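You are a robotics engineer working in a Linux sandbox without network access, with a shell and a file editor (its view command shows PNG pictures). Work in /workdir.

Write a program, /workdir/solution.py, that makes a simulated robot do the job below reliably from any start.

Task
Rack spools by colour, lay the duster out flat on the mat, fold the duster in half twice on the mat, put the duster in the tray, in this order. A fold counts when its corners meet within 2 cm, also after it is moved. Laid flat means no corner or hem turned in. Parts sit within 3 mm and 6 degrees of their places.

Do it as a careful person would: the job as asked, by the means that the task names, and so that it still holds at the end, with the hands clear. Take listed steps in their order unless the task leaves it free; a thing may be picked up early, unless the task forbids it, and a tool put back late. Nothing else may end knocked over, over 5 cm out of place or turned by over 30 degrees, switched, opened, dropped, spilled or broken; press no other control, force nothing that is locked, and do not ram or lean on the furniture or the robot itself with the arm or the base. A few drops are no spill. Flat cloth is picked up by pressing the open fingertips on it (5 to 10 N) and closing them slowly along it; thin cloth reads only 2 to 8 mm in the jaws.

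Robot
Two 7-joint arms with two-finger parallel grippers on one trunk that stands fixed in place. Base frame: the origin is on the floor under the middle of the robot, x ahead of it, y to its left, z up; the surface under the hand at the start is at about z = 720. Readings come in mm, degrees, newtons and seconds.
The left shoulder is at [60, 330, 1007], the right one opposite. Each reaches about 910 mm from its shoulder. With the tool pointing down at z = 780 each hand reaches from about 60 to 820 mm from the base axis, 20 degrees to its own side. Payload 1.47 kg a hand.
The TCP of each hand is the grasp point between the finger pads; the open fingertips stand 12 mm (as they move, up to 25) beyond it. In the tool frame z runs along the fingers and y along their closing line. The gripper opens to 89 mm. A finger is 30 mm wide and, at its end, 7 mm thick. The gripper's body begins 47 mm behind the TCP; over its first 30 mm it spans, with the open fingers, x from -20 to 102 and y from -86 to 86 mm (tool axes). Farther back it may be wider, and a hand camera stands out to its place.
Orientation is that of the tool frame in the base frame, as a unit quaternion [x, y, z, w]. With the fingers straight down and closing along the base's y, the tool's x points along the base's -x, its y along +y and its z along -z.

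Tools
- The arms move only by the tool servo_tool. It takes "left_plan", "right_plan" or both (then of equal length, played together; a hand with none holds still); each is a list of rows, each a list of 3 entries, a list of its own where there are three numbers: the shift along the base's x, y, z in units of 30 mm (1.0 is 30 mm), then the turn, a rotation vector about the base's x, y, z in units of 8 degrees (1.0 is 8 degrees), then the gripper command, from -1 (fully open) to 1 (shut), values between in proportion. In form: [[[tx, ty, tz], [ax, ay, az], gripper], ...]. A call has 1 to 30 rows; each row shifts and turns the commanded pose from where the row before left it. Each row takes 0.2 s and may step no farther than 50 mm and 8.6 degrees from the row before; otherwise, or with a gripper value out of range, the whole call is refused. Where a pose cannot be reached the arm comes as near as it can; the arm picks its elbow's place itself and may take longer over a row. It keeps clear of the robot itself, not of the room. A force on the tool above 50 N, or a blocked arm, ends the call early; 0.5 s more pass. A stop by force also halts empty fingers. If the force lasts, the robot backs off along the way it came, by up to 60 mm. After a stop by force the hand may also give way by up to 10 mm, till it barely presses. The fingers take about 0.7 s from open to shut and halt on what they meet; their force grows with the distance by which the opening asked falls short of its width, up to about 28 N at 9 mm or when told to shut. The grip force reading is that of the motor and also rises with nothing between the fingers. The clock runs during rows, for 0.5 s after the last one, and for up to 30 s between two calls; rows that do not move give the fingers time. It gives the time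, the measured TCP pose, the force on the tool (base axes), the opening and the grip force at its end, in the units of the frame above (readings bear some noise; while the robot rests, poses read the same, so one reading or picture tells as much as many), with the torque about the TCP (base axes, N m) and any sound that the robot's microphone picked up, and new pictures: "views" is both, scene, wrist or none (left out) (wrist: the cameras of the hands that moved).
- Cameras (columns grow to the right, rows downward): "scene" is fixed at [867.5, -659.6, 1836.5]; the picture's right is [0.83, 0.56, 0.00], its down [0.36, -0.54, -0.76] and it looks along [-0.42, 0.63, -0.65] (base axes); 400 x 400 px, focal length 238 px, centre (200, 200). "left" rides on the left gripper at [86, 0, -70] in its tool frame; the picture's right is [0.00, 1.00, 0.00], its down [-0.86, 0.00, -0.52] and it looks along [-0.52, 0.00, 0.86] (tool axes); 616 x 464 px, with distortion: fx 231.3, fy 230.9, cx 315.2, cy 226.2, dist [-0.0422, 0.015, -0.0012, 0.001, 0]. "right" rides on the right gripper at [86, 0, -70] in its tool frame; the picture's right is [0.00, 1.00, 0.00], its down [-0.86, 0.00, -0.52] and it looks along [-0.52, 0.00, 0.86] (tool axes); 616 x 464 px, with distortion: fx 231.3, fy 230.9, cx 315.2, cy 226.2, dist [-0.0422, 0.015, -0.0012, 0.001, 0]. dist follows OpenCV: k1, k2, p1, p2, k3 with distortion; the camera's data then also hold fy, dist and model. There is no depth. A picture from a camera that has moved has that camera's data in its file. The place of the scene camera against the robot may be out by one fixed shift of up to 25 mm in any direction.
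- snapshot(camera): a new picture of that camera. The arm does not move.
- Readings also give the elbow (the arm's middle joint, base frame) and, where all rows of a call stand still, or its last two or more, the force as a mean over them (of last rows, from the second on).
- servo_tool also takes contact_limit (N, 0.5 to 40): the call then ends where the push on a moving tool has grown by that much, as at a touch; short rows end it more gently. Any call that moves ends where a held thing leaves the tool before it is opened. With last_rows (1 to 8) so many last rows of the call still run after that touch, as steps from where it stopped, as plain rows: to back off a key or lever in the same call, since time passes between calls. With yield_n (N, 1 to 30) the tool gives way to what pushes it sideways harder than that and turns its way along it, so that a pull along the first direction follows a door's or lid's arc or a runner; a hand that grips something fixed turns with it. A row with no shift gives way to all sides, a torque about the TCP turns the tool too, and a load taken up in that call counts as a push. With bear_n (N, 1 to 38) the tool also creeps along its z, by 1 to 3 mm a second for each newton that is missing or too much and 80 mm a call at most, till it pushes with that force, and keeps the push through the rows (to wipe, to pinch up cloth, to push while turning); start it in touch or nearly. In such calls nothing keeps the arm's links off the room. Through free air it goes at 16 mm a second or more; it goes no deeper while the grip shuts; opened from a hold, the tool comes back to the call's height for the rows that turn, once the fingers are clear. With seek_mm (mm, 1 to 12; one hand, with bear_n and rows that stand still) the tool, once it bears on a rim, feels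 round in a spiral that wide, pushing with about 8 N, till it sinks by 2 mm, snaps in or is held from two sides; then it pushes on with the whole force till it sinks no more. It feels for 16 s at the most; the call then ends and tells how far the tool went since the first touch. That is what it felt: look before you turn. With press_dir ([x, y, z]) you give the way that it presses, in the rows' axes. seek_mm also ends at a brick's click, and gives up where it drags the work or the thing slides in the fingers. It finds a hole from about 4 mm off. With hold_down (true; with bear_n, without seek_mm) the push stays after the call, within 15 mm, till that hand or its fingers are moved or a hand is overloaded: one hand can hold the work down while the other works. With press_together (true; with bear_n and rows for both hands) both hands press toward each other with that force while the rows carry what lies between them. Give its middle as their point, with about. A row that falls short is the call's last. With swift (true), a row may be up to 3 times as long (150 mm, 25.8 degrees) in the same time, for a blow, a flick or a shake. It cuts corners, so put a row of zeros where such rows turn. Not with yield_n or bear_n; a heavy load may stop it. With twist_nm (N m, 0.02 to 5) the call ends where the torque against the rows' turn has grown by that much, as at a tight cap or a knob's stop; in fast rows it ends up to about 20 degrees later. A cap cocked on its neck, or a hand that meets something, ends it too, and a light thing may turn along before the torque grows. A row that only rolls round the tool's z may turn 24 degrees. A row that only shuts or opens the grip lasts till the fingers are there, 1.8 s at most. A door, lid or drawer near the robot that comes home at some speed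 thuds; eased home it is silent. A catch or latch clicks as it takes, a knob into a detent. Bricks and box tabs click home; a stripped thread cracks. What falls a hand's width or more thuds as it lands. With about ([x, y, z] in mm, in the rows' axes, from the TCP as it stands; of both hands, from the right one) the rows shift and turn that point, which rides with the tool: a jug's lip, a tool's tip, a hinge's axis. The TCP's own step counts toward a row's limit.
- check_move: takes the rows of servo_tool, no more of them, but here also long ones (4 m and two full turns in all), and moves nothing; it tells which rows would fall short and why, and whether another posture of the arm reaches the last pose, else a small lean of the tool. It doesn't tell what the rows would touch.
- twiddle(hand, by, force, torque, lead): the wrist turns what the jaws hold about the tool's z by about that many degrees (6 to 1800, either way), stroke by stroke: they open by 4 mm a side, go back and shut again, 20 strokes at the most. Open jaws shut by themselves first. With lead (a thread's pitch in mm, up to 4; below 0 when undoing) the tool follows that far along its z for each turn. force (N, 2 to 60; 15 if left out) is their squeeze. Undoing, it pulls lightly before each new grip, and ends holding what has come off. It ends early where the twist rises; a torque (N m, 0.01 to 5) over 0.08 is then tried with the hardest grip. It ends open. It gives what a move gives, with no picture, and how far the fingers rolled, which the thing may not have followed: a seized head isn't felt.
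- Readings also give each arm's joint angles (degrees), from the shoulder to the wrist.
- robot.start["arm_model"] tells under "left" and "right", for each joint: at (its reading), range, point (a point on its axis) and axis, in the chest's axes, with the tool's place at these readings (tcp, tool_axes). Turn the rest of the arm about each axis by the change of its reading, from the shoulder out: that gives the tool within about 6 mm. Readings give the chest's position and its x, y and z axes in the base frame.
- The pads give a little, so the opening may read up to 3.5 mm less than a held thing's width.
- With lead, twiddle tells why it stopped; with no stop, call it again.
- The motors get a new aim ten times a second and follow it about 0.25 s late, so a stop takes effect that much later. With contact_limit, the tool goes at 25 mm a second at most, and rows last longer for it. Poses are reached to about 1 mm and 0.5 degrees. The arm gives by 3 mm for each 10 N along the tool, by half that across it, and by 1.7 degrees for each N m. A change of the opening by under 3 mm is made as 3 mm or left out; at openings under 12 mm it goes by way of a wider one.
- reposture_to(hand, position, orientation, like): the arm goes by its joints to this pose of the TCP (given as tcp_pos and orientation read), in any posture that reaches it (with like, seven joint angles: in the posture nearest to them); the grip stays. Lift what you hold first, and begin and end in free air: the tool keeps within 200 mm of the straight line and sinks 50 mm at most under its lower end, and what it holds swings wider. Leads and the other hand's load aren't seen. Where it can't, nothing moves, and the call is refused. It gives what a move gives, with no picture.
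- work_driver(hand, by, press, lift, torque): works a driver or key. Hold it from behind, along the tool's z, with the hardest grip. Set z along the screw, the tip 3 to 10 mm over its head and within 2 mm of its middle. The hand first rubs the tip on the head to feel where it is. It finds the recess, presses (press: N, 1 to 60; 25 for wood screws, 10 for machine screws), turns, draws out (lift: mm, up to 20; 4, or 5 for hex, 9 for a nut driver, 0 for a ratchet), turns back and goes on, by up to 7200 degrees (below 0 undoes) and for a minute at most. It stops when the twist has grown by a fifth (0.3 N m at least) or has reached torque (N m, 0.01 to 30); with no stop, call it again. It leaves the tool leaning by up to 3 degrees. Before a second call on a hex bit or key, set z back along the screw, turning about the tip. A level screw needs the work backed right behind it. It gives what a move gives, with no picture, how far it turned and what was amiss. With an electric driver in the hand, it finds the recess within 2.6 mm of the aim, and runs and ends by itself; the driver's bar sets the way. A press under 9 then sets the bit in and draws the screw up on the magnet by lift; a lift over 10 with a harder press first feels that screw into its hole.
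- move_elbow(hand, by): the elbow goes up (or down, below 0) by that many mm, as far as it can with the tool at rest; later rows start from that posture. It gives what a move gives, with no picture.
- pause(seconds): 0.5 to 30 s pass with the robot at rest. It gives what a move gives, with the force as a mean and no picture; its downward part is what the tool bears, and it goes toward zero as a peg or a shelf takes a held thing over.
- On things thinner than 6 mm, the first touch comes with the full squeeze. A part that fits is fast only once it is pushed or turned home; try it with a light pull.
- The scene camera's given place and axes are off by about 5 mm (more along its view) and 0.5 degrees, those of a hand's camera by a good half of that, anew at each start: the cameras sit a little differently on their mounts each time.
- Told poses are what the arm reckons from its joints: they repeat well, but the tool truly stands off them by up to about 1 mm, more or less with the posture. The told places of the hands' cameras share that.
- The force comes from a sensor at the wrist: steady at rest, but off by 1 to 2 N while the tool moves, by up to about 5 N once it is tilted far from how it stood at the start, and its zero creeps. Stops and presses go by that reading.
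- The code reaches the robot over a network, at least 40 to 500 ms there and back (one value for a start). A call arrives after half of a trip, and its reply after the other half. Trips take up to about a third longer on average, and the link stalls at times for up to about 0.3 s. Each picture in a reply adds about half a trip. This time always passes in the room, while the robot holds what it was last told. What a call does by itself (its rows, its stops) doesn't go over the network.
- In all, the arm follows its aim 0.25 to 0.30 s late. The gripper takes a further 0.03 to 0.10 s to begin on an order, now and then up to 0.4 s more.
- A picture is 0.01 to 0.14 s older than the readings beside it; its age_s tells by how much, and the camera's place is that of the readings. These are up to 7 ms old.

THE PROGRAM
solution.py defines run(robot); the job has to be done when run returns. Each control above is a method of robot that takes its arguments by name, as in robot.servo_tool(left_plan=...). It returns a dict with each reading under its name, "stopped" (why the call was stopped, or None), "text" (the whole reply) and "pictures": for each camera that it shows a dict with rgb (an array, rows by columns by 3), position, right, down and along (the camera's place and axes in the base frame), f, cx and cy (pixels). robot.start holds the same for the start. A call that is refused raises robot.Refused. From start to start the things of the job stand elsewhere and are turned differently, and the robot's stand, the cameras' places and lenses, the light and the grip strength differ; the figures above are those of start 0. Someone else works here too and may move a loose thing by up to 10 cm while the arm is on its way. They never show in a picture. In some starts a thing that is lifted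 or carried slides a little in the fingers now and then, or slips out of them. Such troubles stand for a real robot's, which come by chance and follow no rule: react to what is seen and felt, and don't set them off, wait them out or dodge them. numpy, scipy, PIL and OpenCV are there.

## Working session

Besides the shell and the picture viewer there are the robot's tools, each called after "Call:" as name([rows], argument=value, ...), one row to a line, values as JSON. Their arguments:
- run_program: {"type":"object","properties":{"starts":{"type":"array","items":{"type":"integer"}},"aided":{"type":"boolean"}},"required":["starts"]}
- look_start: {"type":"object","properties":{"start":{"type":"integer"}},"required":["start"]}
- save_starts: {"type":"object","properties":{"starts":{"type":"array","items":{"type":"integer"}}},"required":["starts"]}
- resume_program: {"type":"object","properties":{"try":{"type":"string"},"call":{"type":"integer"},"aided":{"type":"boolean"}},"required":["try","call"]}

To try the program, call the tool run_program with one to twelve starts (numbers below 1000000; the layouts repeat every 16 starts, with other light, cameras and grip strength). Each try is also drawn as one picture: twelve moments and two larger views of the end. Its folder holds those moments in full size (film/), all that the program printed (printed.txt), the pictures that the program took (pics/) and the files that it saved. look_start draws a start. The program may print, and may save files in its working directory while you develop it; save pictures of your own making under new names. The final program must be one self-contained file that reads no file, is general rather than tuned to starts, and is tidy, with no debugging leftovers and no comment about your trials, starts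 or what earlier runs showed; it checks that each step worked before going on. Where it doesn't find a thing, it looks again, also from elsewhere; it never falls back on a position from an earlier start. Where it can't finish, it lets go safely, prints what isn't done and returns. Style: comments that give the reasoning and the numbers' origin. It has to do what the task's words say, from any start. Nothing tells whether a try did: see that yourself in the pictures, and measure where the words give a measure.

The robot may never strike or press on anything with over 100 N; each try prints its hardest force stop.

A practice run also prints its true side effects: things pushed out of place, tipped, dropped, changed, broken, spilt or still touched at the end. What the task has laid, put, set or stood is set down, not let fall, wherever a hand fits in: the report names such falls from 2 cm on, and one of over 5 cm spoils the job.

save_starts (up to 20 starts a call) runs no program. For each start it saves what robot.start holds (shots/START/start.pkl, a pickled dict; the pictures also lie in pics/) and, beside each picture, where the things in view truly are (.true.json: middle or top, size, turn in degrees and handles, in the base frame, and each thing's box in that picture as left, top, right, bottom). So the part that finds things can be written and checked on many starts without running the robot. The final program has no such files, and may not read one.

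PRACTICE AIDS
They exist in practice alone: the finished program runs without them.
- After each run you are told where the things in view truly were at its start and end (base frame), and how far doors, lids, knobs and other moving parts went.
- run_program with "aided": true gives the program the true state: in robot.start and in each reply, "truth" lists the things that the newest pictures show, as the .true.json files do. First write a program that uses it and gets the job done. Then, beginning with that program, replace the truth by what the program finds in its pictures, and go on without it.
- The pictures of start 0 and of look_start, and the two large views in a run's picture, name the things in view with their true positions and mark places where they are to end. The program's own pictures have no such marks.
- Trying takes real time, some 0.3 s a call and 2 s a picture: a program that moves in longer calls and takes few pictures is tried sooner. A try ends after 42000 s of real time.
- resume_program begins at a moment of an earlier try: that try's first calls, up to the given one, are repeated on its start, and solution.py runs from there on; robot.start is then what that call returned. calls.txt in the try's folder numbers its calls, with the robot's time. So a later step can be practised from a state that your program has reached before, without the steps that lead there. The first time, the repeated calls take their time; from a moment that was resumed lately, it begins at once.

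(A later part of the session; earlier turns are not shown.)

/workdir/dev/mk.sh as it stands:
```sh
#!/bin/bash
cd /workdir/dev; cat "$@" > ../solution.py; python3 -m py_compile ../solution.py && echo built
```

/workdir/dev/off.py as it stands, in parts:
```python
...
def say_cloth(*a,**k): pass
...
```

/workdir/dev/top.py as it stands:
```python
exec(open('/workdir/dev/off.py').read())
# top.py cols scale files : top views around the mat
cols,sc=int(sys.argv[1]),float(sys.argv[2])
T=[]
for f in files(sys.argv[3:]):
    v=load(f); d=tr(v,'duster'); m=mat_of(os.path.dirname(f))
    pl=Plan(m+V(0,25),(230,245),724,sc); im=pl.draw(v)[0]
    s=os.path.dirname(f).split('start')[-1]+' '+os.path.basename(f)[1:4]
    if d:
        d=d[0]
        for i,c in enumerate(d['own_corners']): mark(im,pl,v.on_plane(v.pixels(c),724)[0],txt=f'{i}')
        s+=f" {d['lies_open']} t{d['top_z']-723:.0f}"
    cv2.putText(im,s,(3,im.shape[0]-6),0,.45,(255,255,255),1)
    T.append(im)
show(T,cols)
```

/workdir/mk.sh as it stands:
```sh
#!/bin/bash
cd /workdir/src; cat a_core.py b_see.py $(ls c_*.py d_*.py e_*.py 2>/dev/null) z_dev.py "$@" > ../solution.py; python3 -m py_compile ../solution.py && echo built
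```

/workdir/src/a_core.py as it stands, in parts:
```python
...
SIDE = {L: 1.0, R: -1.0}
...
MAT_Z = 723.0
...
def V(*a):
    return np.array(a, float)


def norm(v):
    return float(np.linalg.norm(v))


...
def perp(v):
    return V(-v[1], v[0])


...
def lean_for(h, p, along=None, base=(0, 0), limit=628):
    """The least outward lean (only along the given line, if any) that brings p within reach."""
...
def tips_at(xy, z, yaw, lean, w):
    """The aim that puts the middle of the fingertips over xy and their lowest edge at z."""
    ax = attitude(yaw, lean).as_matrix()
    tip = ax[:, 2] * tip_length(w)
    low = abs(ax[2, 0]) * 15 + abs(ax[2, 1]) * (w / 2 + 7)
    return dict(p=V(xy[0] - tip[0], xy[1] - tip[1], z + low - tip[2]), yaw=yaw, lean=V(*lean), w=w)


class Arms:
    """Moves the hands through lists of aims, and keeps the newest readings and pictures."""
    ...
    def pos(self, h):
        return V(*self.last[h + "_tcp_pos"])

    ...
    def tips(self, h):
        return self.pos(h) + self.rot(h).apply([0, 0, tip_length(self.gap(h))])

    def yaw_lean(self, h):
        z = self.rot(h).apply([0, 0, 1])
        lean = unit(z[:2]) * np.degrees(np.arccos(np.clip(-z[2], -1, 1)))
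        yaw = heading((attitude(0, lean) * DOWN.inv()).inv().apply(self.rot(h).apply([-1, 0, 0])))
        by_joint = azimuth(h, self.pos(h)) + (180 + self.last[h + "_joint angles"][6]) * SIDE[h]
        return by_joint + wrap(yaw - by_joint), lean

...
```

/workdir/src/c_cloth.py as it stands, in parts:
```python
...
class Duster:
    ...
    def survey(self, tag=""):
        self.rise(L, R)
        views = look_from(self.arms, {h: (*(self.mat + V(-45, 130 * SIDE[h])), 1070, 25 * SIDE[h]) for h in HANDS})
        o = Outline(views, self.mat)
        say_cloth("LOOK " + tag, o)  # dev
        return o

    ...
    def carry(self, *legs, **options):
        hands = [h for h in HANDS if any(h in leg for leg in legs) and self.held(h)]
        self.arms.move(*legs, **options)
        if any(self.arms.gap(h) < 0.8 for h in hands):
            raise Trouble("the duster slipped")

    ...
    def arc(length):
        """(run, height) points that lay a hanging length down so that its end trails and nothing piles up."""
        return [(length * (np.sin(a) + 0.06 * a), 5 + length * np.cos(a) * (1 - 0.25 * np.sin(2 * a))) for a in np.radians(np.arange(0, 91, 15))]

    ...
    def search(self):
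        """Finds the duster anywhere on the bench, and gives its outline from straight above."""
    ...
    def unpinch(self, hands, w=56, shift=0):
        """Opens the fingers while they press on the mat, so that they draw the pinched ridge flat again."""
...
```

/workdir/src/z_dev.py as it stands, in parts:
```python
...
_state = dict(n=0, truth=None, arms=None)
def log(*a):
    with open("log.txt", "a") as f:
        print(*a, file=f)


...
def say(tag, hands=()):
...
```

Call:
run_program(starts=[0,1,2,3,4,5,7,8,9,10,11,13], aided=true)

```text
start 0: the program ran to its end; ended at 137 s after 48 calls; force stops 0; side effects: none; picture: runs/066_start0/film.png
truly, at the start (base frame, mm): spool middle [555.0, -374.0, 746.0], turned -101.0 degrees; spool middle [434.0, -334.0, 746.0], turned -98.0 degrees; spool middle [573.0, -455.0, 746.0], turned 7.0 degrees; spool middle [548.0, -297.0, 746.0], turned 128.0 degrees; spool middle [487.0, -427.0, 746.0], turned 179.0 degrees; spool middle [679.0, -333.0, 746.0], turned 95.0 degrees; duster middle [516.0, 349.0, 737.0], its own corners [[547.0, 467.0, 721.0], [516.0, 372.0, 720.0], [438.0, 277.0, 721.0], [550.0, 338.0, 721.0]], 26% lying open; mat top [600.0, 25.0, 723.0], turned -90.0 degrees; duster tray top [730.0, 350.0, 724.0], turned -90.0 degrees; spool rack middle [605.0, -205.0, 749.0], turned -90.0 degrees
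truly, at the end (base frame, mm): spool middle [555.0, -374.0, 746.0], turned -101.0 degrees; spool middle [434.0, -334.0, 746.0], turned -98.0 degrees; spool middle [573.0, -455.0, 746.0], turned 7.0 degrees; spool middle [548.0, -297.0, 746.0], turned 128.0 degrees; spool middle [487.0, -427.0, 746.0], turned 179.0 degrees; spool middle [679.0, -333.0, 746.0], turned 95.0 degrees; duster middle [681.0, 7.0, 728.0], its own corners [[760.0, 181.0, 742.0], [720.0, -58.0, 742.0], [519.0, -115.0, 724.0], [767.0, -35.0, 724.0]], 49% lying open; mat top [600.0, 25.0, 723.0], turned -90.0 degrees; duster tray top [730.0, 350.0, 724.0], turned -90.0 degrees; spool rack middle [605.0, -205.0, 749.0], turned -90.0 degrees; tray middle [730.0, 350.0, 731.0], turned -90.0 degrees

start 1: the program ran to its end; ended at 186 s after 73 calls; force stops 0; side effects: none; picture: runs/066_start1/film.png
truly, at the start (base frame, mm): spool middle [497.0, -447.0, 746.0], turned 165.0 degrees; spool middle [385.0, -355.0, 746.0], turned -16.0 degrees; spool middle [783.0, -370.0, 746.0], turned -13.0 degrees; spool middle [495.0, -372.0, 746.0], turned -16.0 degrees; spool middle [385.0, -494.0, 746.0], turned 31.0 degrees; spool middle [656.0, -367.0, 746.0], turned 25.0 degrees; duster middle [410.0, 348.0, 737.0], its own corners [[468.0, 441.0, 721.0], [402.0, 365.0, 721.0], [420.0, 306.0, 767.0], [471.0, 401.0, 721.0]], 31% lying open; mat top [550.0, -25.0, 723.0], turned -90.0 degrees; duster tray top [680.0, 300.0, 724.0], turned -90.0 degrees; spool rack middle [555.0, -255.0, 749.0], turned -90.0 degrees; tray middle [680.0, 300.0, 731.0], turned -90.0 degrees
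truly, at the end (base frame, mm): spool middle [497.0, -447.0, 746.0], turned 165.0 degrees; spool middle [385.0, -355.0, 746.0], turned -16.0 degrees; spool middle [783.0, -370.0, 746.0], turned -13.0 degrees; spool middle [495.0, -372.0, 746.0], turned -16.0 degrees; spool middle [385.0, -494.0, 746.0], turned 31.0 degrees; spool middle [656.0, -367.0, 746.0], turned 25.0 degrees; duster middle [675.0, -10.0, 728.0], its own corners [[733.0, 168.0, 721.0], [548.0, 11.0, 724.0], [679.0, -186.0, 725.0], [697.0, -40.0, 724.0]], 63% lying open; mat top [550.0, -25.0, 723.0], turned -90.0 degrees; duster tray top [680.0, 300.0, 724.0], turned -90.0 degrees; spool rack middle [555.0, -255.0, 749.0], turned -90.0 degrees; tray middle [680.0, 300.0, 731.0], turned -90.0 degrees

start 2: the program ran to its end; ended at 267 s after 98 calls; force stops 0; side effects: none; picture: runs/066_start2/film.png
truly, at the start (base frame, mm): spool middle [562.0, -565.0, 746.0], turned 124.0 degrees; spool middle [540.0, -404.0, 746.0], turned 77.0 degrees; spool middle [751.0, -514.0, 746.0], turned 25.0 degrees; spool middle [634.0, -402.0, 746.0], turned 117.0 degrees; spool middle [551.0, -484.0, 746.0], turned 31.0 degrees; spool middle [758.0, -404.0, 746.0], turned -158.0 degrees; duster middle [507.0, 302.0, 739.0], its own corners [[547.0, 394.0, 721.0], [494.0, 308.0, 721.0], [549.0, 285.0, 727.0], [549.0, 359.0, 721.0]], 28% lying open; mat top [650.0, -75.0, 723.0], turned -90.0 degrees; duster tray top [780.0, 250.0, 724.0], turned -90.0 degrees
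truly, at the end (base frame, mm): spool middle [562.0, -565.0, 746.0], turned 124.0 degrees; spool middle [540.0, -404.0, 746.0], turned 77.0 degrees; spool middle [751.0, -514.0, 746.0], turned 25.0 degrees; spool middle [634.0, -402.0, 746.0], turned 117.0 degrees; spool middle [551.0, -484.0, 746.0], turned 31.0 degrees; spool middle [758.0, -404.0, 746.0], turned -158.0 degrees; duster middle [757.0, -75.0, 728.0], its own corners [[787.0, 124.0, 725.0], [630.0, -61.0, 724.0], [746.0, -247.0, 724.0], [746.0, -82.0, 724.0]], 47% lying open; mat top [650.0, -75.0, 723.0], turned -90.0 degrees; duster tray top [779.0, 255.0, 724.0], turned -91.0 degrees; spool rack middle [655.0, -305.0, 749.0], turned -90.0 degrees; tray middle [779.0, 255.0, 731.0], turned -91.0 degrees

start 3: the program ran to its end; ended at 166 s after 61 calls; force stops 0; side effects: none; picture: runs/066_start3/film.png
truly, at the start (base frame, mm): spool middle [563.0, -403.0, 746.0], turned -93.0 degrees; spool middle [347.0, -368.0, 746.0], turned 15.0 degrees; spool middle [748.0, -323.0, 746.0], turned -6.0 degrees; spool middle [472.0, -347.0, 746.0], turned -165.0 degrees; spool middle [420.0, -489.0, 746.0], turned -128.0 degrees; spool middle [665.0, -339.0, 746.0], turned 116.0 degrees; duster middle [406.0, 361.0, 737.0], its own corners [[440.0, 469.0, 721.0], [406.0, 383.0, 720.0], [395.0, 326.0, 755.0], [460.0, 416.0, 721.0]], 24% lying open; mat top [500.0, -25.0, 723.0], turned -90.0 degrees; duster tray top [630.0, 300.0, 724.0], turned -90.0 degrees; tray middle [630.0, 300.0, 731.0], turned -90.0 degrees; blue shorts middle [504.0, -798.0, 740.0], its own corners (two of the hem, then the upper outer ends) [[566.0, -874.0, 751.0], [466.0, -805.0, 721.0],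 [569.0, -786.0, 722.0], [542.0, -893.0, 730.0]], the middle of its top edge [614.0, -854.0, 723.0], 25% lying open
truly, at the end (base frame, mm): spool middle [563.0, -403.0, 746.0], turned -93.0 degrees; spool middle [347.0, -368.0, 746.0], turned 15.0 degrees; spool middle [748.0, -323.0, 746.0], turned -6.0 degrees; spool middle [472.0, -347.0, 746.0], turned -165.0 degrees; spool middle [420.0, -489.0, 746.0], turned -128.0 degrees; spool middle [665.0, -339.0, 746.0], turned 116.0 degrees; duster middle [637.0, -15.0, 729.0], its own corners [[750.0, 142.0, 721.0], [550.0, 82.0, 724.0], [543.0, -152.0, 724.0], [744.0, -107.0, 734.0]], 71% lying open; mat top [500.0, -25.0, 723.0], turned -90.0 degrees; duster tray top [630.0, 300.0, 724.0], turned -90.0 degrees; spool rack middle [505.0, -255.0, 749.0], turned -90.0 degrees; tray middle [630.0, 300.0, 731.0], turned -90.0 degrees

start 4: the program ran to its end; ended at 193 s after 81 calls; force stops 0; side effects: none; picture: runs/066_start4/film.png
truly, at the start (base frame, mm): spool middle [510.0, -461.0, 746.0], turned 159.0 degrees; spool middle [386.0, -313.0, 746.0], turned -1.0 degrees; spool middle [672.0, -303.0, 746.0], turned -86.0 degrees; spool middle [484.0, -289.0, 746.0], turned 120.0 degrees; spool middle [366.0, -381.0, 746.0], turned 179.0 degrees; spool middle [589.0, -316.0, 746.0], turned 19.0 degrees; duster middle [408.0, 374.0, 735.0], its own corners [[455.0, 475.0, 721.0], [380.0, 384.0, 721.0], [398.0, 354.0, 762.0], [457.0, 437.0, 721.0]], 29% lying open; mat top [500.0, 25.0, 723.0], turned -90.0 degrees; duster tray top [630.0, 350.0, 724.0], turned -90.0 degrees; spool rack middle [505.0, -205.0, 749.0], turned -90.0 degrees; tray middle [630.0, 350.0, 731.0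], turned -90.0 degrees
truly, at the end (base frame, mm): spool middle [510.0, -461.0, 746.0], turned 159.0 degrees; spool middle [386.0, -313.0, 746.0], turned -1.0 degrees; spool middle [672.0, -303.0, 746.0], turned -86.0 degrees; spool middle [484.0, -289.0, 746.0], turned 120.0 degrees; spool middle [366.0, -381.0, 746.0], turned 179.0 degrees; spool middle [589.0, -316.0, 746.0], turned 19.0 degrees; duster middle [500.0, 55.0, 724.0], its own corners [[647.0, 184.0, 738.0], [358.0, 200.0, 729.0], [347.0, -78.0, 724.0], [642.0, -86.0, 724.0]], 100% lying open; mat top [500.0, 25.0, 723.0], turned -90.0 degrees; duster tray top [630.0, 350.0, 724.0], turned -90.0 degrees; spool rack middle [505.0, -205.0, 749.0], turned -90.0 degrees; tray middle [630.0, 350.0, 731.0], turned -90.0 degrees

start 5: the program ran to its end; ended at 200 s after 83 calls; force stops 0; side effects: none; picture: runs/066_start5/film.png
truly, at the start (base frame, mm): spool middle [522.0, -315.0, 746.0], turned -111.0 degrees; spool middle [424.0, -279.0, 746.0], turned -122.0 degrees; spool middle [685.0, -358.0, 746.0], turned -49.0 degrees; spool middle [543.0, -240.0, 746.0], turned 153.0 degrees; spool middle [435.0, -370.0, 746.0], turned -135.0 degrees; spool middle [701.0, -268.0, 746.0], turned 61.0 degrees; duster middle [481.0, 428.0, 734.0], its own corners [[506.0, 545.0, 721.0], [475.0, 458.0, 720.0], [448.0, 404.0, 741.0], [557.0, 490.0, 721.0]], 31% lying open; mat top [600.0, 75.0, 723.0], turned -90.0 degrees; duster tray top [730.0, 400.0, 724.0], turned -90.0 degrees; spool rack middle [605.0, -155.0, 749.0], turned -90.0 degrees
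truly, at the end (base frame, mm): spool middle [522.0, -315.0, 746.0], turned -111.0 degrees; spool middle [424.0, -279.0, 746.0], turned -122.0 degrees; spool middle [685.0, -358.0, 746.0], turned -49.0 degrees; spool middle [543.0, -240.0, 746.0], turned 153.0 degrees; spool middle [435.0, -370.0, 746.0], turned -135.0 degrees; spool middle [701.0, -268.0, 746.0], turned 61.0 degrees; duster middle [609.0, 83.0, 726.0], its own corners [[737.0, 189.0, 743.0], [488.0, 235.0, 724.0], [455.0, -40.0, 724.0], [748.0, -43.0, 724.0]], 88% lying open; mat top [600.0, 75.0, 723.0], turned -90.0 degrees; duster tray top [730.0, 400.0, 724.0], turned -90.0 degrees; spool rack middle [604.0, -168.0, 749.0], turned -92.0 degrees; tray middle [730.0, 400.0, 731.0], turned -90.0 degrees

start 7: the program ran to its end; ended at 189 s after 85 calls; force stops 0; side effects: none; picture: runs/066_start7/film.png
truly, at the start (base frame, mm): spool middle [483.0, -452.0, 746.0], turned 108.0 degrees; spool middle [353.0, -293.0, 746.0], turned 57.0 degrees; spool middle [713.0, -294.0, 746.0], turned 6.0 degrees; spool middle [509.0, -341.0, 746.0], turned 80.0 degrees; spool middle [339.0, -384.0, 746.0], turned -34.0 degrees; spool middle [633.0, -335.0, 746.0], turned -97.0 degrees; duster middle [392.0, 336.0, 736.0], its own corners [[381.0, 451.0, 721.0], [368.0, 342.0, 721.0], [392.0, 291.0, 771.0], [406.0, 389.0, 721.0]], 31% lying open; mat top [500.0, 25.0, 723.0], turned -90.0 degrees; duster tray top [630.0, 350.0, 724.0], turned -90.0 degrees; spool rack middle [505.0, -205.0, 749.0], turned -90.0 degrees; tray middle [630.0, 350.0, 731.0], turned -90.0 degrees
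truly, at the end (base frame, mm): spool middle [483.0, -452.0, 746.0], turned 108.0 degrees; spool middle [353.0, -293.0, 746.0], turned 57.0 degrees; spool middle [713.0, -294.0, 746.0], turned 6.0 degrees; spool middle [509.0, -341.0, 746.0], turned 80.0 degrees; spool middle [339.0, -384.0, 746.0], turned -34.0 degrees; spool middle [633.0, -335.0, 746.0], turned -97.0 degrees; duster middle [500.0, 44.0, 725.0], its own corners [[646.0, 181.0, 734.0], [360.0, 183.0, 731.0], [349.0, -92.0, 724.0], [640.0, -92.0, 732.0]], 98% lying open; mat top [500.0, 25.0, 723.0], turned -90.0 degrees; duster tray top [630.0, 350.0, 724.0], turned -90.0 degrees; spool rack middle [505.0, -205.0, 749.0], turned -90.0 degrees; tray middle [630.0, 350.0, 731.0], turned -90.0 degrees

start 8: the program ran to its end; ended at 296 s after 119 calls; force stops 0; side effects: none; picture: runs/066_start8/film.png
truly, at the start (base frame, mm): spool middle [644.0, -417.0, 746.0], turned -157.0 degrees; spool middle [454.0, -283.0, 746.0], turned 86.0 degrees; spool middle [756.0, -411.0, 746.0], turned -52.0 degrees; spool middle [586.0, -322.0, 746.0], turned -12.0 degrees; spool middle [454.0, -362.0, 746.0], turned -89.0 degrees; spool middle [745.0, -305.0, 746.0], turned 12.0 degrees; duster middle [458.0, 367.0, 737.0], its own corners [[512.0, 455.0, 721.0], [474.0, 385.0, 721.0], [469.0, 346.0, 742.0], [512.0, 395.0, 721.0]], 29% lying open; mat top [600.0, 25.0, 723.0], turned -90.0 degrees; duster tray top [730.0, 350.0, 724.0], turned -90.0 degrees; spool rack middle [605.0, -205.0, 749.0], turned -90.0 degrees; tray middle [730.0, 350.0, 731.0], turned -90.0 degrees
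truly, at the end (base frame, mm): spool middle [644.0, -417.0, 746.0], turned -157.0 degrees; spool middle [454.0, -283.0, 746.0], turned 86.0 degrees; spool middle [756.0, -411.0, 746.0], turned -52.0 degrees; spool middle [586.0, -322.0, 746.0], turned -12.0 degrees; spool middle [454.0, -362.0, 746.0], turned -89.0 degrees; spool middle [745.0, -305.0, 746.0], turned 12.0 degrees; duster middle [605.0, 45.0, 727.0], its own corners [[526.0, 193.0, 724.0], [531.0, -53.0, 724.0], [697.0, -103.0, 724.0], [740.0, 184.0, 725.0]], 78% lying open; mat top [600.0, 25.0, 723.0], turned -90.0 degrees; duster tray top [730.0, 350.0, 724.0], turned -90.0 degrees; spool rack middle [605.0, -205.0, 749.0], turned -90.0 degrees; tray middle [730.0, 350.0, 731.0], turned -90.0 degrees

start 9: the program ran to its end; ended at 356 s after 140 calls; force stops 0; side effects: none; picture: runs/066_start9/film.png
truly, at the start (base frame, mm): spool middle [570.0, -417.0, 746.0], turned -19.0 degrees; spool middle [474.0, -346.0, 746.0], turned -55.0 degrees; spool middle [717.0, -467.0, 746.0], turned -45.0 degrees; spool middle [600.0, -326.0, 746.0], turned -2.0 degrees; spool middle [454.0, -445.0, 746.0], turned 10.0 degrees; spool middle [667.0, -346.0, 746.0], turned 19.0 degrees; duster middle [468.0, 258.0, 735.0], its own corners [[476.0, 380.0, 721.0], [443.0, 270.0, 721.0], [436.0, 210.0, 731.0], [517.0, 299.0, 721.0]], 33% lying open; mat top [600.0, -25.0, 723.0], turned -90.0 degrees; duster tray top [730.0, 300.0, 724.0], turned -90.0 degrees; blue shorts middle [604.0, -798.0, 740.0], its own corners (two of the hem, then the upper outer ends) [[666.0, -874.0, 751.0], [566.0, -805.0, 721.0], [669.0, -786.0, 722.0], [642.0, -893.0, 730.0]], the middle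 of its top edge [714.0, -854.0, 723.0], 25% lying open; tray middle [730.0, 300.0, 731.0], turned -90.0 degrees
truly, at the end (base frame, mm): spool middle [570.0, -417.0, 746.0], turned -19.0 degrees; spool middle [474.0, -346.0, 746.0], turned -55.0 degrees; spool middle [717.0, -467.0, 746.0], turned -45.0 degrees; spool middle [600.0, -326.0, 746.0], turned -2.0 degrees; spool middle [454.0, -445.0, 746.0], turned 10.0 degrees; spool middle [667.0, -346.0, 746.0], turned 19.0 degrees; duster middle [603.0, -5.0, 725.0], its own corners [[467.0, -116.0, 724.0], [743.0, -148.0, 724.0], [751.0, 127.0, 729.0], [462.0, 136.0, 724.0]], 97% lying open; mat top [600.0, -25.0, 723.0], turned -90.0 degrees; duster tray top [730.0, 300.0, 724.0], turned -90.0 degrees; spool rack middle [605.0, -255.0, 749.0], turned -90.0 degrees; tray middle [730.0, 300.0, 731.0], turned -90.0 degrees

start 10: the program ran to its end; ended at 170 s after 71 calls; force stops 0; side effects: none; picture: runs/066_start10/film.png
truly, at the start (base frame, mm): spool middle [609.0, -655.0, 746.0], turned 136.0 degrees; spool middle [555.0, -522.0, 746.0], turned 24.0 degrees; spool middle [749.0, -522.0, 746.0], turned -54.0 degrees; spool middle [621.0, -441.0, 746.0], turned -47.0 degrees; spool middle [431.0, -492.0, 746.0], turned 68.0 degrees; spool middle [746.0, -436.0, 746.0], turned -6.0 degrees; duster middle [477.0, 170.0, 737.0], its own corners [[490.0, 282.0, 721.0], [451.0, 180.0, 721.0], [462.0, 145.0, 766.0], [538.0, 214.0, 721.0]], 27% lying open; mat top [600.0, -125.0, 723.0], turned -90.0 degrees; duster tray top [730.0, 200.0, 724.0], turned -90.0 degrees; spool rack middle [605.0, -355.0, 749.0], turned -90.0 degrees; tray middle [730.0, 200.0, 731.0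], turned -90.0 degrees
truly, at the end (base frame, mm): spool middle [609.0, -655.0, 746.0], turned 136.0 degrees; spool middle [555.0, -522.0, 746.0], turned 24.0 degrees; spool middle [749.0, -522.0, 746.0], turned -54.0 degrees; spool middle [621.0, -441.0, 746.0], turned -47.0 degrees; spool middle [431.0, -492.0, 746.0], turned 68.0 degrees; spool middle [746.0, -436.0, 746.0], turned -6.0 degrees; duster middle [600.0, -104.0, 724.0], its own corners [[746.0, 34.0, 734.0], [452.0, 31.0, 724.0], [451.0, -243.0, 724.0], [746.0, -240.0, 724.0]], 100% lying open; mat top [600.0, -125.0, 723.0], turned -90.0 degrees; duster tray top [730.0, 200.0, 724.0], turned -90.0 degrees; spool rack middle [605.0, -355.0, 749.0], turned -90.0 degrees; tray middle [730.0, 200.0, 731.0], turned -90.0 degrees

start 11: the program ran to its end; ended at 145 s after 52 calls; force stops 0; side effects: none; picture: runs/066_start11/film.png
truly, at the start (base frame, mm): spool middle [610.0, -389.0, 746.0], turned -89.0 degrees; spool middle [414.0, -291.0, 746.0], turned -18.0 degrees; spool middle [787.0, -328.0, 746.0], turned 146.0 degrees; spool middle [569.0, -296.0, 746.0], turned -144.0 degrees; spool middle [489.0, -465.0, 746.0], turned -87.0 degrees; spool middle [681.0, -312.0, 746.0], turned 56.0 degrees; duster middle [410.0, 350.0, 736.0], its own corners [[454.0, 450.0, 721.0], [416.0, 365.0, 721.0], [423.0, 323.0, 723.0], [474.0, 393.0, 722.0]], 30% lying open; mat top [550.0, 25.0, 723.0], turned -90.0 degrees; duster tray top [680.0, 350.0, 724.0], turned -90.0 degrees; blue shorts middle [554.0, -748.0, 740.0], its own corners (two of the hem, then the upper outer ends) [[616.0, -824.0, 751.0], [516.0, -755.0, 721.0], [619.0, -736.0, 722.0], [592.0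, -843.0, 730.0]], the middle of its top edge [664.0, -804.0, 723.0], 25% lying open; tray middle [680.0, 350.0, 731.0], turned -90.0 degrees
truly, at the end (base frame, mm): spool middle [610.0, -389.0, 746.0], turned -89.0 degrees; spool middle [414.0, -291.0, 746.0], turned -18.0 degrees; spool middle [787.0, -328.0, 746.0], turned 146.0 degrees; spool middle [569.0, -296.0, 746.0], turned -144.0 degrees; spool middle [489.0, -465.0, 746.0], turned -87.0 degrees; spool middle [681.0, -312.0, 746.0], turned 56.0 degrees; duster middle [431.0, 48.0, 731.0], its own corners [[412.0, 252.0, 724.0], [536.0, 27.0, 731.0], [404.0, -142.0, 724.0], [532.0, 48.0, 724.0]], 38% lying open; mat top [550.0, 25.0, 723.0], turned -90.0 degrees; duster tray top [680.0, 350.0, 724.0], turned -90.0 degrees; spool rack middle [555.0, -205.0, 749.0], turned -90.0 degrees; tray middle [680.0, 350.0, 731.0], turned -90.0 degrees

start 13: the program ran to its end; ended at 190 s after 64 calls; force stops 0; side effects: none; picture: runs/066_start13/film.png
truly, at the start (base frame, mm): spool middle [540.0, -363.0, 746.0], turned 7.0 degrees; spool middle [358.0, -316.0, 746.0], turned 118.0 degrees; spool middle [572.0, -438.0, 746.0], turned -66.0 degrees; spool middle [498.0, -274.0, 746.0], turned -142.0 degrees; spool middle [447.0, -437.0, 746.0], turned -47.0 degrees; spool middle [586.0, -250.0, 746.0], turned 7.0 degrees; duster middle [414.0, 389.0, 736.0], its own corners [[478.0, 479.0, 721.0], [427.0, 399.0, 721.0], [417.0, 363.0, 734.0], [473.0, 433.0, 721.0]], 29% lying open; mat top [550.0, 75.0, 723.0], turned -90.0 degrees; duster tray top [680.0, 400.0, 724.0], turned -90.0 degrees; spool rack middle [555.0, -155.0, 749.0], turned -90.0 degrees; tray middle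 [680.0, 400.0, 731.0], turned -90.0 degrees
truly, at the end (base frame, mm): spool middle [540.0, -363.0, 746.0], turned 7.0 degrees; spool middle [358.0, -316.0, 746.0], turned 118.0 degrees; spool middle [572.0, -438.0, 746.0], turned -66.0 degrees; spool middle [498.0, -274.0, 746.0], turned -142.0 degrees; spool middle [447.0, -437.0, 746.0], turned -47.0 degrees; spool middle [586.0, -250.0, 746.0], turned 7.0 degrees; duster middle [427.0, 120.0, 732.0], its own corners [[421.0, 301.0, 733.0], [506.0, 122.0, 724.0], [390.0, -71.0, 724.0], [517.0, 165.0, 724.0]], 38% lying open; mat top [550.0, 75.0, 723.0], turned -90.0 degrees; duster tray top [680.0, 400.0, 724.0], turned -90.0 degrees; spool rack middle [555.0, -155.0, 749.0], turned -90.0 degrees; tray middle [680.0, 400.0, 731.0], turned -90.0 degrees
```

```bash
cd /workdir; python3 dev/sm.py 066
```

```text
== 0:
  @10 .26 g2.4 len359 g2.8 span390 tri@28 adv24 g2.4 @48=.49/f89 X(duster does not come flat)
== 1:
  @10 .31 g3.1 len168 g6.2 len324 g7.0 span367 tri@40 adv0 adv0 adv0 g3.1 @73=.63/f69 X(duster does not come flat)
== 2:
  @9 .28 g2.9 len219 g0.3 g1.9 len317 g6.4 span344 X(hands do not hold two corners)
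  @48 .45 g1.9 len393 g2.6 span402 tri@66 adv3 adv7 adv14 g1.9 @98=.47/f86 X(duster does not come flat)
== 3:
  @10 .24 g2.8 len239 g2.5 len365 g2.8 span397 tri@40 adv20 g2.5 @61=.71/f62 X(duster does not come flat)
== 4:
  @10 .29 g2.4 len362 !21 stopped in row 2 (right hand): the held thing left the t g2.0 span388 tri@29 adv12 adv21 g2.7 @56=.87/f57 p03 @63=.98/f13 roll0 @69=.98/f13 p13 @75=.99/f5 p12 @81=1.0/f5 FLAT
== 5:
  @9 .31 g2.5 len365 g2.5 span391 tri@27 adv34 g2.5 @47=.85/f54 p03 @53=.91/f43 roll1 @59=.82/f48 p13 @65=.94/f45 roll2 @71=.87/f46 p12 @77=.95/f36 roll2 @83=.88/f49 X(duster does not come flat)
== 7:
  @9 .31 g2.0 len347 g2.0 span366 tri@28 adv15 g2.3 @49=.88/f44 p03 @55=.97/f6 p13 @61=.94/f48 roll1 @67=.86/f70 p13 @73=.98/f7 p12 @79=.99/f6 p02 @85=.98/f6 FLAT
== 8:
  @10 .29 g2.5 len215 g1.7 len320 g2.8 span345 X(hands do not hold two corners)
  @44 .45 g2.8 len330 g2.5 span366 tri@63 adv19 g2.0 @83=.72/f37 p03 @89=.9/f30 roll3 @95=.88/f36 p02 @101=.87/f35 roll3 @107=.84/f46 p02 @113=.85/f38 roll3 @119=.78/f54 X(duster does not come flat)
== 9:
  @10 .33 g2.5 len314 g1.9 span369 tri@28 adv19 g2.5 @48=.84/f47 p03 @54=.92/f47 roll0 @60=.87/f40 p13 X(hands have no room side by side)
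  @64 .87 g2.5 len365 g3.1 span384 tri@83 adv20 g2.5 @104=.78/f59 p03 @110=.9/f45 roll0 @116=.92/f16 p02 @122=.91/f16 p13 @128=.98/f8 roll3 @134=.92/f51 p03 @140=.97/f12 X(duster does not come flat)
== 10:
  @9 .27 g2.0 len371 g2.4 span391 tri@27 adv42 g2.4 @47=.84/f41 p03 @53=.98/f8 roll0 @59=.96/f45 p03 @65=.97/f6 p13 @71=1.0/f3 FLAT
== 11:
  @9 .3 g2.0 len328 g2.9 span361 X(hands do not hold two corners)
  @33 .45 g2.9 len324 g2.3 span356 X(hands do not hold two corners)
== 13:
  @10 .29 g2.4 len227 g9.7 len271 g2.4 span307 X(hands do not hold two corners)
  @44 .59 g3.2 len309 g2.7 span352 X(hands do not hold two corners)
```

```bash
cd /workdir; python3 dev/top.py 4 1.25 066s0:28r,34r,48r 066s3:40r,47r,61r 066s2:66r,85r,98r 066s1:40r,60r,73r; grep "hanging\|pinch w48\|drawn\|triangle" runs/066_start{0,3}/log.txt | cut -c14-200
```

```text
t0/log.txt:[28 t=82] triangle area 30.7 open 0.41 top 748 [[468,262,743],[616,40,732],[458,-141,737],[604,49,728]]
t0/log.txt:[34 t=94] drawn area 38.4 open 0.5 top 747 [[468,262,743],[619,41,724],[474,-142,724],[646,83,727]]
t0/log.txt:[38 t=108] pinch w48 | r [605, 78, 750] y-263 l0,0 F[-0.6, 1.6, 7.1] g2.4
t0/log.txt:[42 t=114] hanging open 0.15 top 1065 [[500,187,1065],[515,-65,994],[512,-88,774],[517,-17,996]]
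t3/log.txt:[40 t=116] triangle area 33.0 open 0.44 top 742 [[367,217,736],[500,11,724],[338,-190,725],[519,13,737]]
t3/log.txt:[46 t=126] drawn area 41.8 open 0.54 top 747 [[367,217,736],[499,10,729],[405,-186,724],[540,33,736]]
t3/log.txt:[50 t=140] pinch w48 | r [502, 35, 749] y-270 l0,-0 F[-1.7, -0.7, 6.8] g2.5
t3/log.txt:[54 t=147] hanging open 0.14 top 1061 [[480,138,1061],[493,108,809],[498,-148,787],[497,-73,1010]]
```

View /workdir/dev/v/a.png

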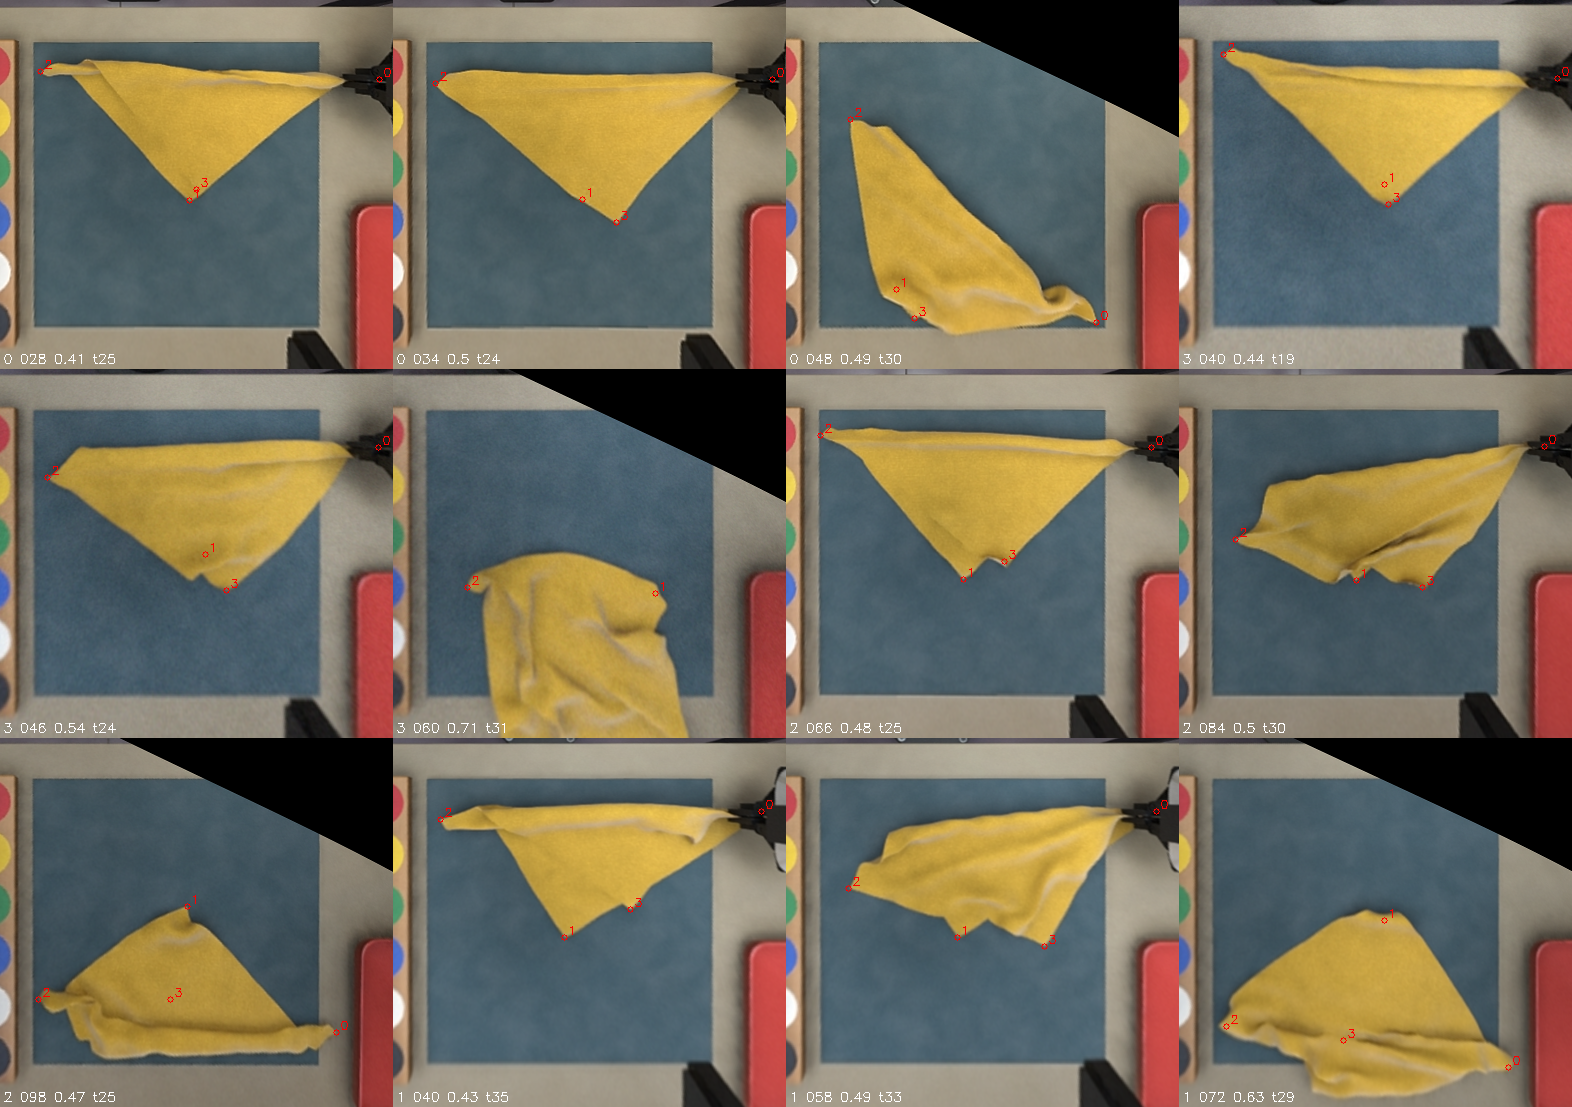

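```bash
cd /workdir; python3 dev/top.py 6 1.7 066s4:56r,63r 066s10:47r,53r,59r,65r 066s5:47r,53r,59r,65r,71r,77r 066s7:49r,55r,61r,67r,73r,79r 066s8:83r,89r,95r 066s9:48r,54r,60r 066s9:104r,110r,116r,122r,128r,134r
```

```text
(no output)
```

View /workdir/dev/v/a.png

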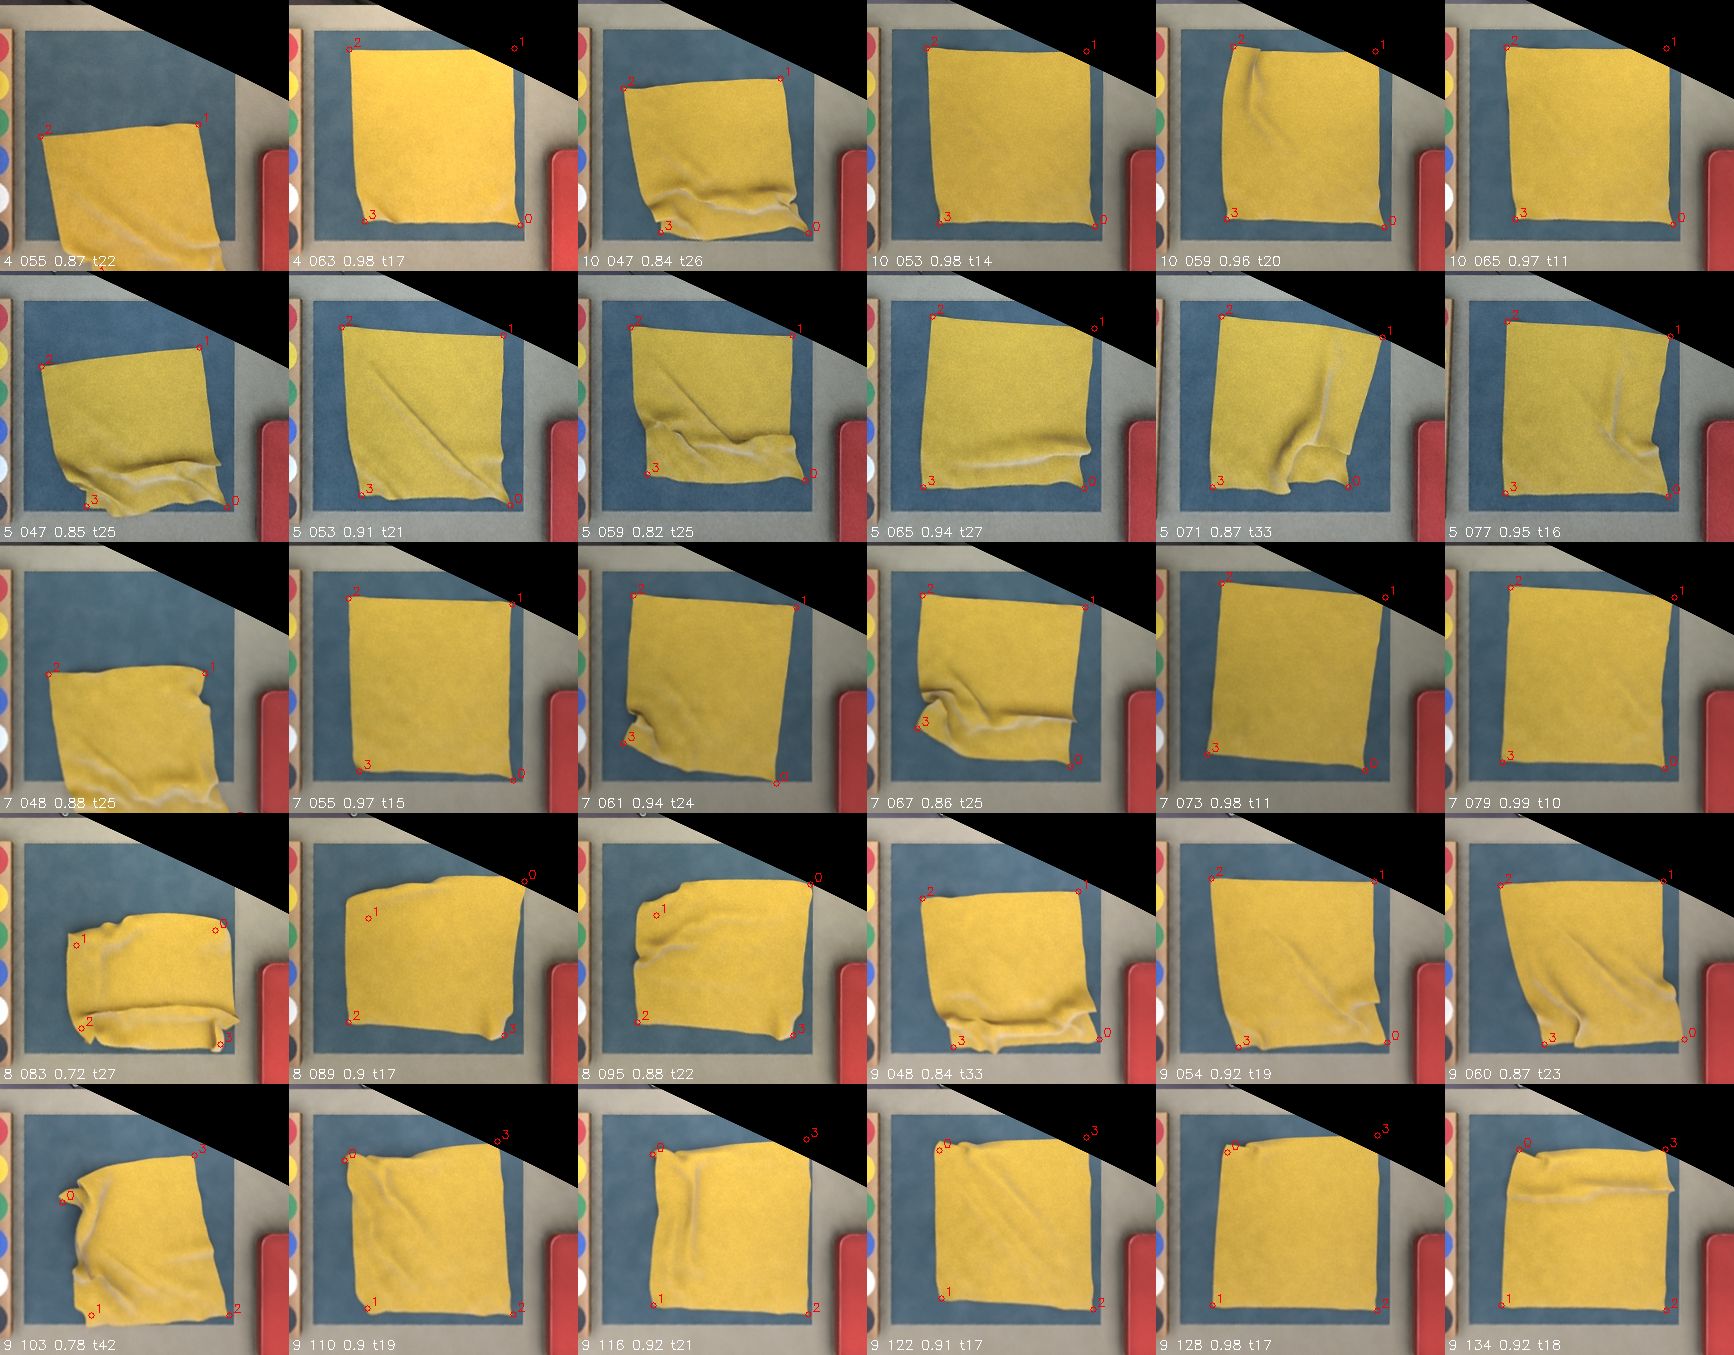

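```bash
cd /workdir; grep -v "^calib" runs/066_start10/log.txt | sed -n 3,26p | cut -c1-200; sed -n 36,46p runs/066_start10/calls.txt | cut -c1-150
cat > dev/res.sh <<'E'
#!/bin/bash
# res.sh RUN START body.py : builds a solution for resume_program with that try's calibration
cd /workdir
python3 - "$@" <<'P'
import sys,re
r,s,body=sys.argv[1:4]
L=open(f'runs/{r}_start{s}/log.txt').read()
c=re.search(r'calibration (\[.*?\])',L).group(1); t=re.search(r'\] tray \[(.*?)\]',L)
t=[float(x) for x in t.group(1).split()] if t else None
open('src/_res.py','w').write(f'''

def start_up(robot):
    arms = Arms(robot)
    _state["arms"] = arms
    q = V(*{c})
    log("calibration", q.tolist())
    arms.mount = dict(zip(HANDS, q[:12].reshape(2, 6)))
    cloth = Duster(arms, q[12:])
    cloth.tray = V(*{t})
    say(f"tray {{cloth.tray}}")
    return arms, cloth
'''+open(body).read())
P
./mk.sh _res.py
E
chmod +x dev/res.sh
```

```text
[9 t=26] corner [489. 282.] out 54
[13 t=34] pinch w40 | l [478, 264, 746] y234 l0,-0 F[-0.8, 0.0, 6.1] g2.0
[16 t=46] trail area 31.1 open 0.42 top 750 [[529,171,750],[544,-18,724],[477,-211,724],[550,-39,725]]
[16 t=46] tip [ 477. -208.] angle 78 length 371
[20 t=55] pinch w56 | r [485, -187, 747] y-109 l0,0 F[-0.5, -0.9, 6.9] g2.4
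   ! 22 stopped in row 14 (right hand): the force on the tool changed by as much as was asked; the commanded pose now lies on the row's line, as far along as the tool got
[22 t=62] taut | l [599, 106, 989] y270 l0,0 F[-0.1, -2.3, 0.2] g2.0 | r [599, -284, 986] y-90 l-0,0 F[0.0, 2.4, -0.4] g2.4
[23 t=62] span 391
[27 t=72] triangle area 32.1 open 0.43 top 750 [[466,106,748],[600,-113,734],[459,-285,724],[610,-97,728]]
[31 t=80] drag | r [584, -94, 749] y0 l-0,-0 F[-2.4, 0.6, 2.9] g0.0
[33 t=83] drawn area 36.0 open 0.49 top 750 [[466,106,748],[608,-113,731],[465,-263,734],[652,-60,724]]
[33 t=83] advance 42
[37 t=97] pinch w48 | r [610, -64, 748] y-255 l0,-0 F[-1.1, -0.5, 6.9] g2.4
   ! 39 stopped in row 5 (right hand): the force on the tool changed by as much as was asked; the commanded pose now lies on the row's line, as far along as the tool got
[39 t=103] taut | l [482, 29, 1060] y227 l60,-1 F[-0.2, -2.2, -0.3] g2.0 | r [502, -206, 1033] y-252 l-0,45 F[0.6, 1.4, -2.1] g2.0
[41 t=103] hanging open 0.11 top 1065 [[490,32,1065],[515,13,792],[510,-239,775],[513,-180,991]]
[44 t=112] bear | l [740, 26, 750] y227 l10,-4 F[-1.8, 1.0, 5.0] g2.0 | r [734, -174, 751] y-296 l0,1 F[0.4, 0.0, 2.4] g2.0
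[45 t=121] unpinch | l [740, 26, 743] y228 l10,-4 F[0.6, 0.0, 2.6] g51.6 | r [734, -173, 746] y-296 l0,1 F[-0.9, 0.3, 2.4] g50.0
[47 t=126] LOOK smooth 0 area 67.2 open 0.84 top 749 [[751,32,746],[503,-2,724],[520,-269,724],[765,-206,724]]
[47 t=126] sides [277. 253. 254. 273.] gaps [ 6. 35.  4.  5.] dents [23. 41. 15.  4.] off [-42.  11.] fault 40.6
[47 t=126] pair (0, 3)
[51 t=135] drag | l [468, 18, 749] y-12 l0,-0 F[1.5, -0.6, 2.9] g0.0 | r [470, -227, 748] y-16 l0,-0 F[2.3, -0.4, 2.8] g0.0
[53 t=138] LOOK smooth 1 area 77.5 open 0.98 top 737 [[746,34,737],[457,27,724],[452,-244,724],[744,-223,732]]
[53 t=138] sides [293. 261. 286. 276.] gaps [1. 8. 3. 3.] dents [8. 3. 3. 3.] off [-2. -2.] fault 8.3
36 89.5 s servo_tool
37 96.8 s servo_tool
38 101.0 s servo_tool
39 102.6 s servo_tool
40 103.4 s servo_tool
41 103.7 s snapshot
42 108.8 s servo_tool
43 111.0 s servo_tool
44 112.3 s servo_tool
45 120.8 s servo_tool
46 122.2 s servo_tool
```

```bash
cd /workdir; cat > dev/b1.py <<'E'


def run(robot):
    arms, self = start_up(robot)
    mat = self.mat
    yaw = {L: arms.yaw_lean(L)[0], R: arms.yaw_lean(R)[0] - 45}
    span = norm((arms.tips(L) - arms.tips(R))[:2])
    def both(xy, height, up):
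        across = V(0, 1)
        at = {h: xy + across * SIDE[h] * span / 2 for h in HANDS}
        base = {L: -perp(across) * 60 * up, R: across * 45 * up}
        yaws = {L: yaw[L], R: yaw[R] + 45 * up}
        z = {L: MAT_Z + height, R: MAT_Z + height - 25 * up}
        return {h: tips_at(at[h], z[h], yaws[h], lean_for(h, V(*at[h], z[h] + 26), base=base[h]), 0) for h in HANDS}
    start = mat + V(-135, 45)
    for run, height in self.arc(255):
        self.carry(both(start + V(run, 0), height + 10, height / 270), step=30, views="both")
        say_cloth(f"arc {run:.0f} {height:.0f}")
    self.carry({L: dict(z=arms.pos(L)[2] - 12), R: dict(d=V(-9, 9, -12)), "step": 6}, views="both")
    say_cloth("down")
    self.unpinch(HANDS, 50)
    self.survey()
E
dev/res.sh 066 10 dev/b1.py
```

```text
built
```

Call:
resume_program(try="066_start10", call=40, aided=true)

```text
start 10: the program ran to its end; ended at 131 s after 13 calls; force stops 0; side effects: none; picture: runs/067_start10/film.png
truly, at the start (base frame, mm): spool middle [609.0, -655.0, 746.0], turned 136.0 degrees; spool middle [555.0, -522.0, 746.0], turned 24.0 degrees; spool middle [749.0, -522.0, 746.0], turned -54.0 degrees; spool middle [621.0, -441.0, 746.0], turned -47.0 degrees; spool middle [431.0, -492.0, 746.0], turned 68.0 degrees; spool middle [746.0, -436.0, 746.0], turned -6.0 degrees; duster middle [477.0, 170.0, 737.0], its own corners [[490.0, 282.0, 721.0], [451.0, 180.0, 721.0], [462.0, 145.0, 766.0], [538.0, 214.0, 721.0]], 27% lying open; mat top [600.0, -125.0, 723.0], turned -90.0 degrees; duster tray top [730.0, 200.0, 724.0], turned -90.0 degrees; spool rack middle [605.0, -355.0, 749.0], turned -90.0 degrees; tray middle [730.0, 200.0, 731.0], turned -90.0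 degrees
truly, at the end (base frame, mm): spool middle [609.0, -655.0, 746.0], turned 136.0 degrees; spool middle [555.0, -522.0, 746.0], turned 24.0 degrees; spool middle [749.0, -522.0, 746.0], turned -54.0 degrees; spool middle [621.0, -441.0, 746.0], turned -47.0 degrees; spool middle [431.0, -492.0, 746.0], turned 68.0 degrees; spool middle [746.0, -436.0, 746.0], turned -6.0 degrees; duster middle [646.0, -111.0, 727.0], its own corners [[750.0, 31.0, 746.0], [506.0, 1.0, 724.0], [520.0, -266.0, 724.0], [768.0, -203.0, 724.0]], 84% lying open; mat top [600.0, -125.0, 723.0], turned -90.0 degrees; duster tray top [730.0, 200.0, 724.0], turned -90.0 degrees; spool rack middle [605.0, -355.0, 749.0], turned -90.0 degrees; tray middle [730.0, 200.0, 731.0], turned -90.0 degrees
```

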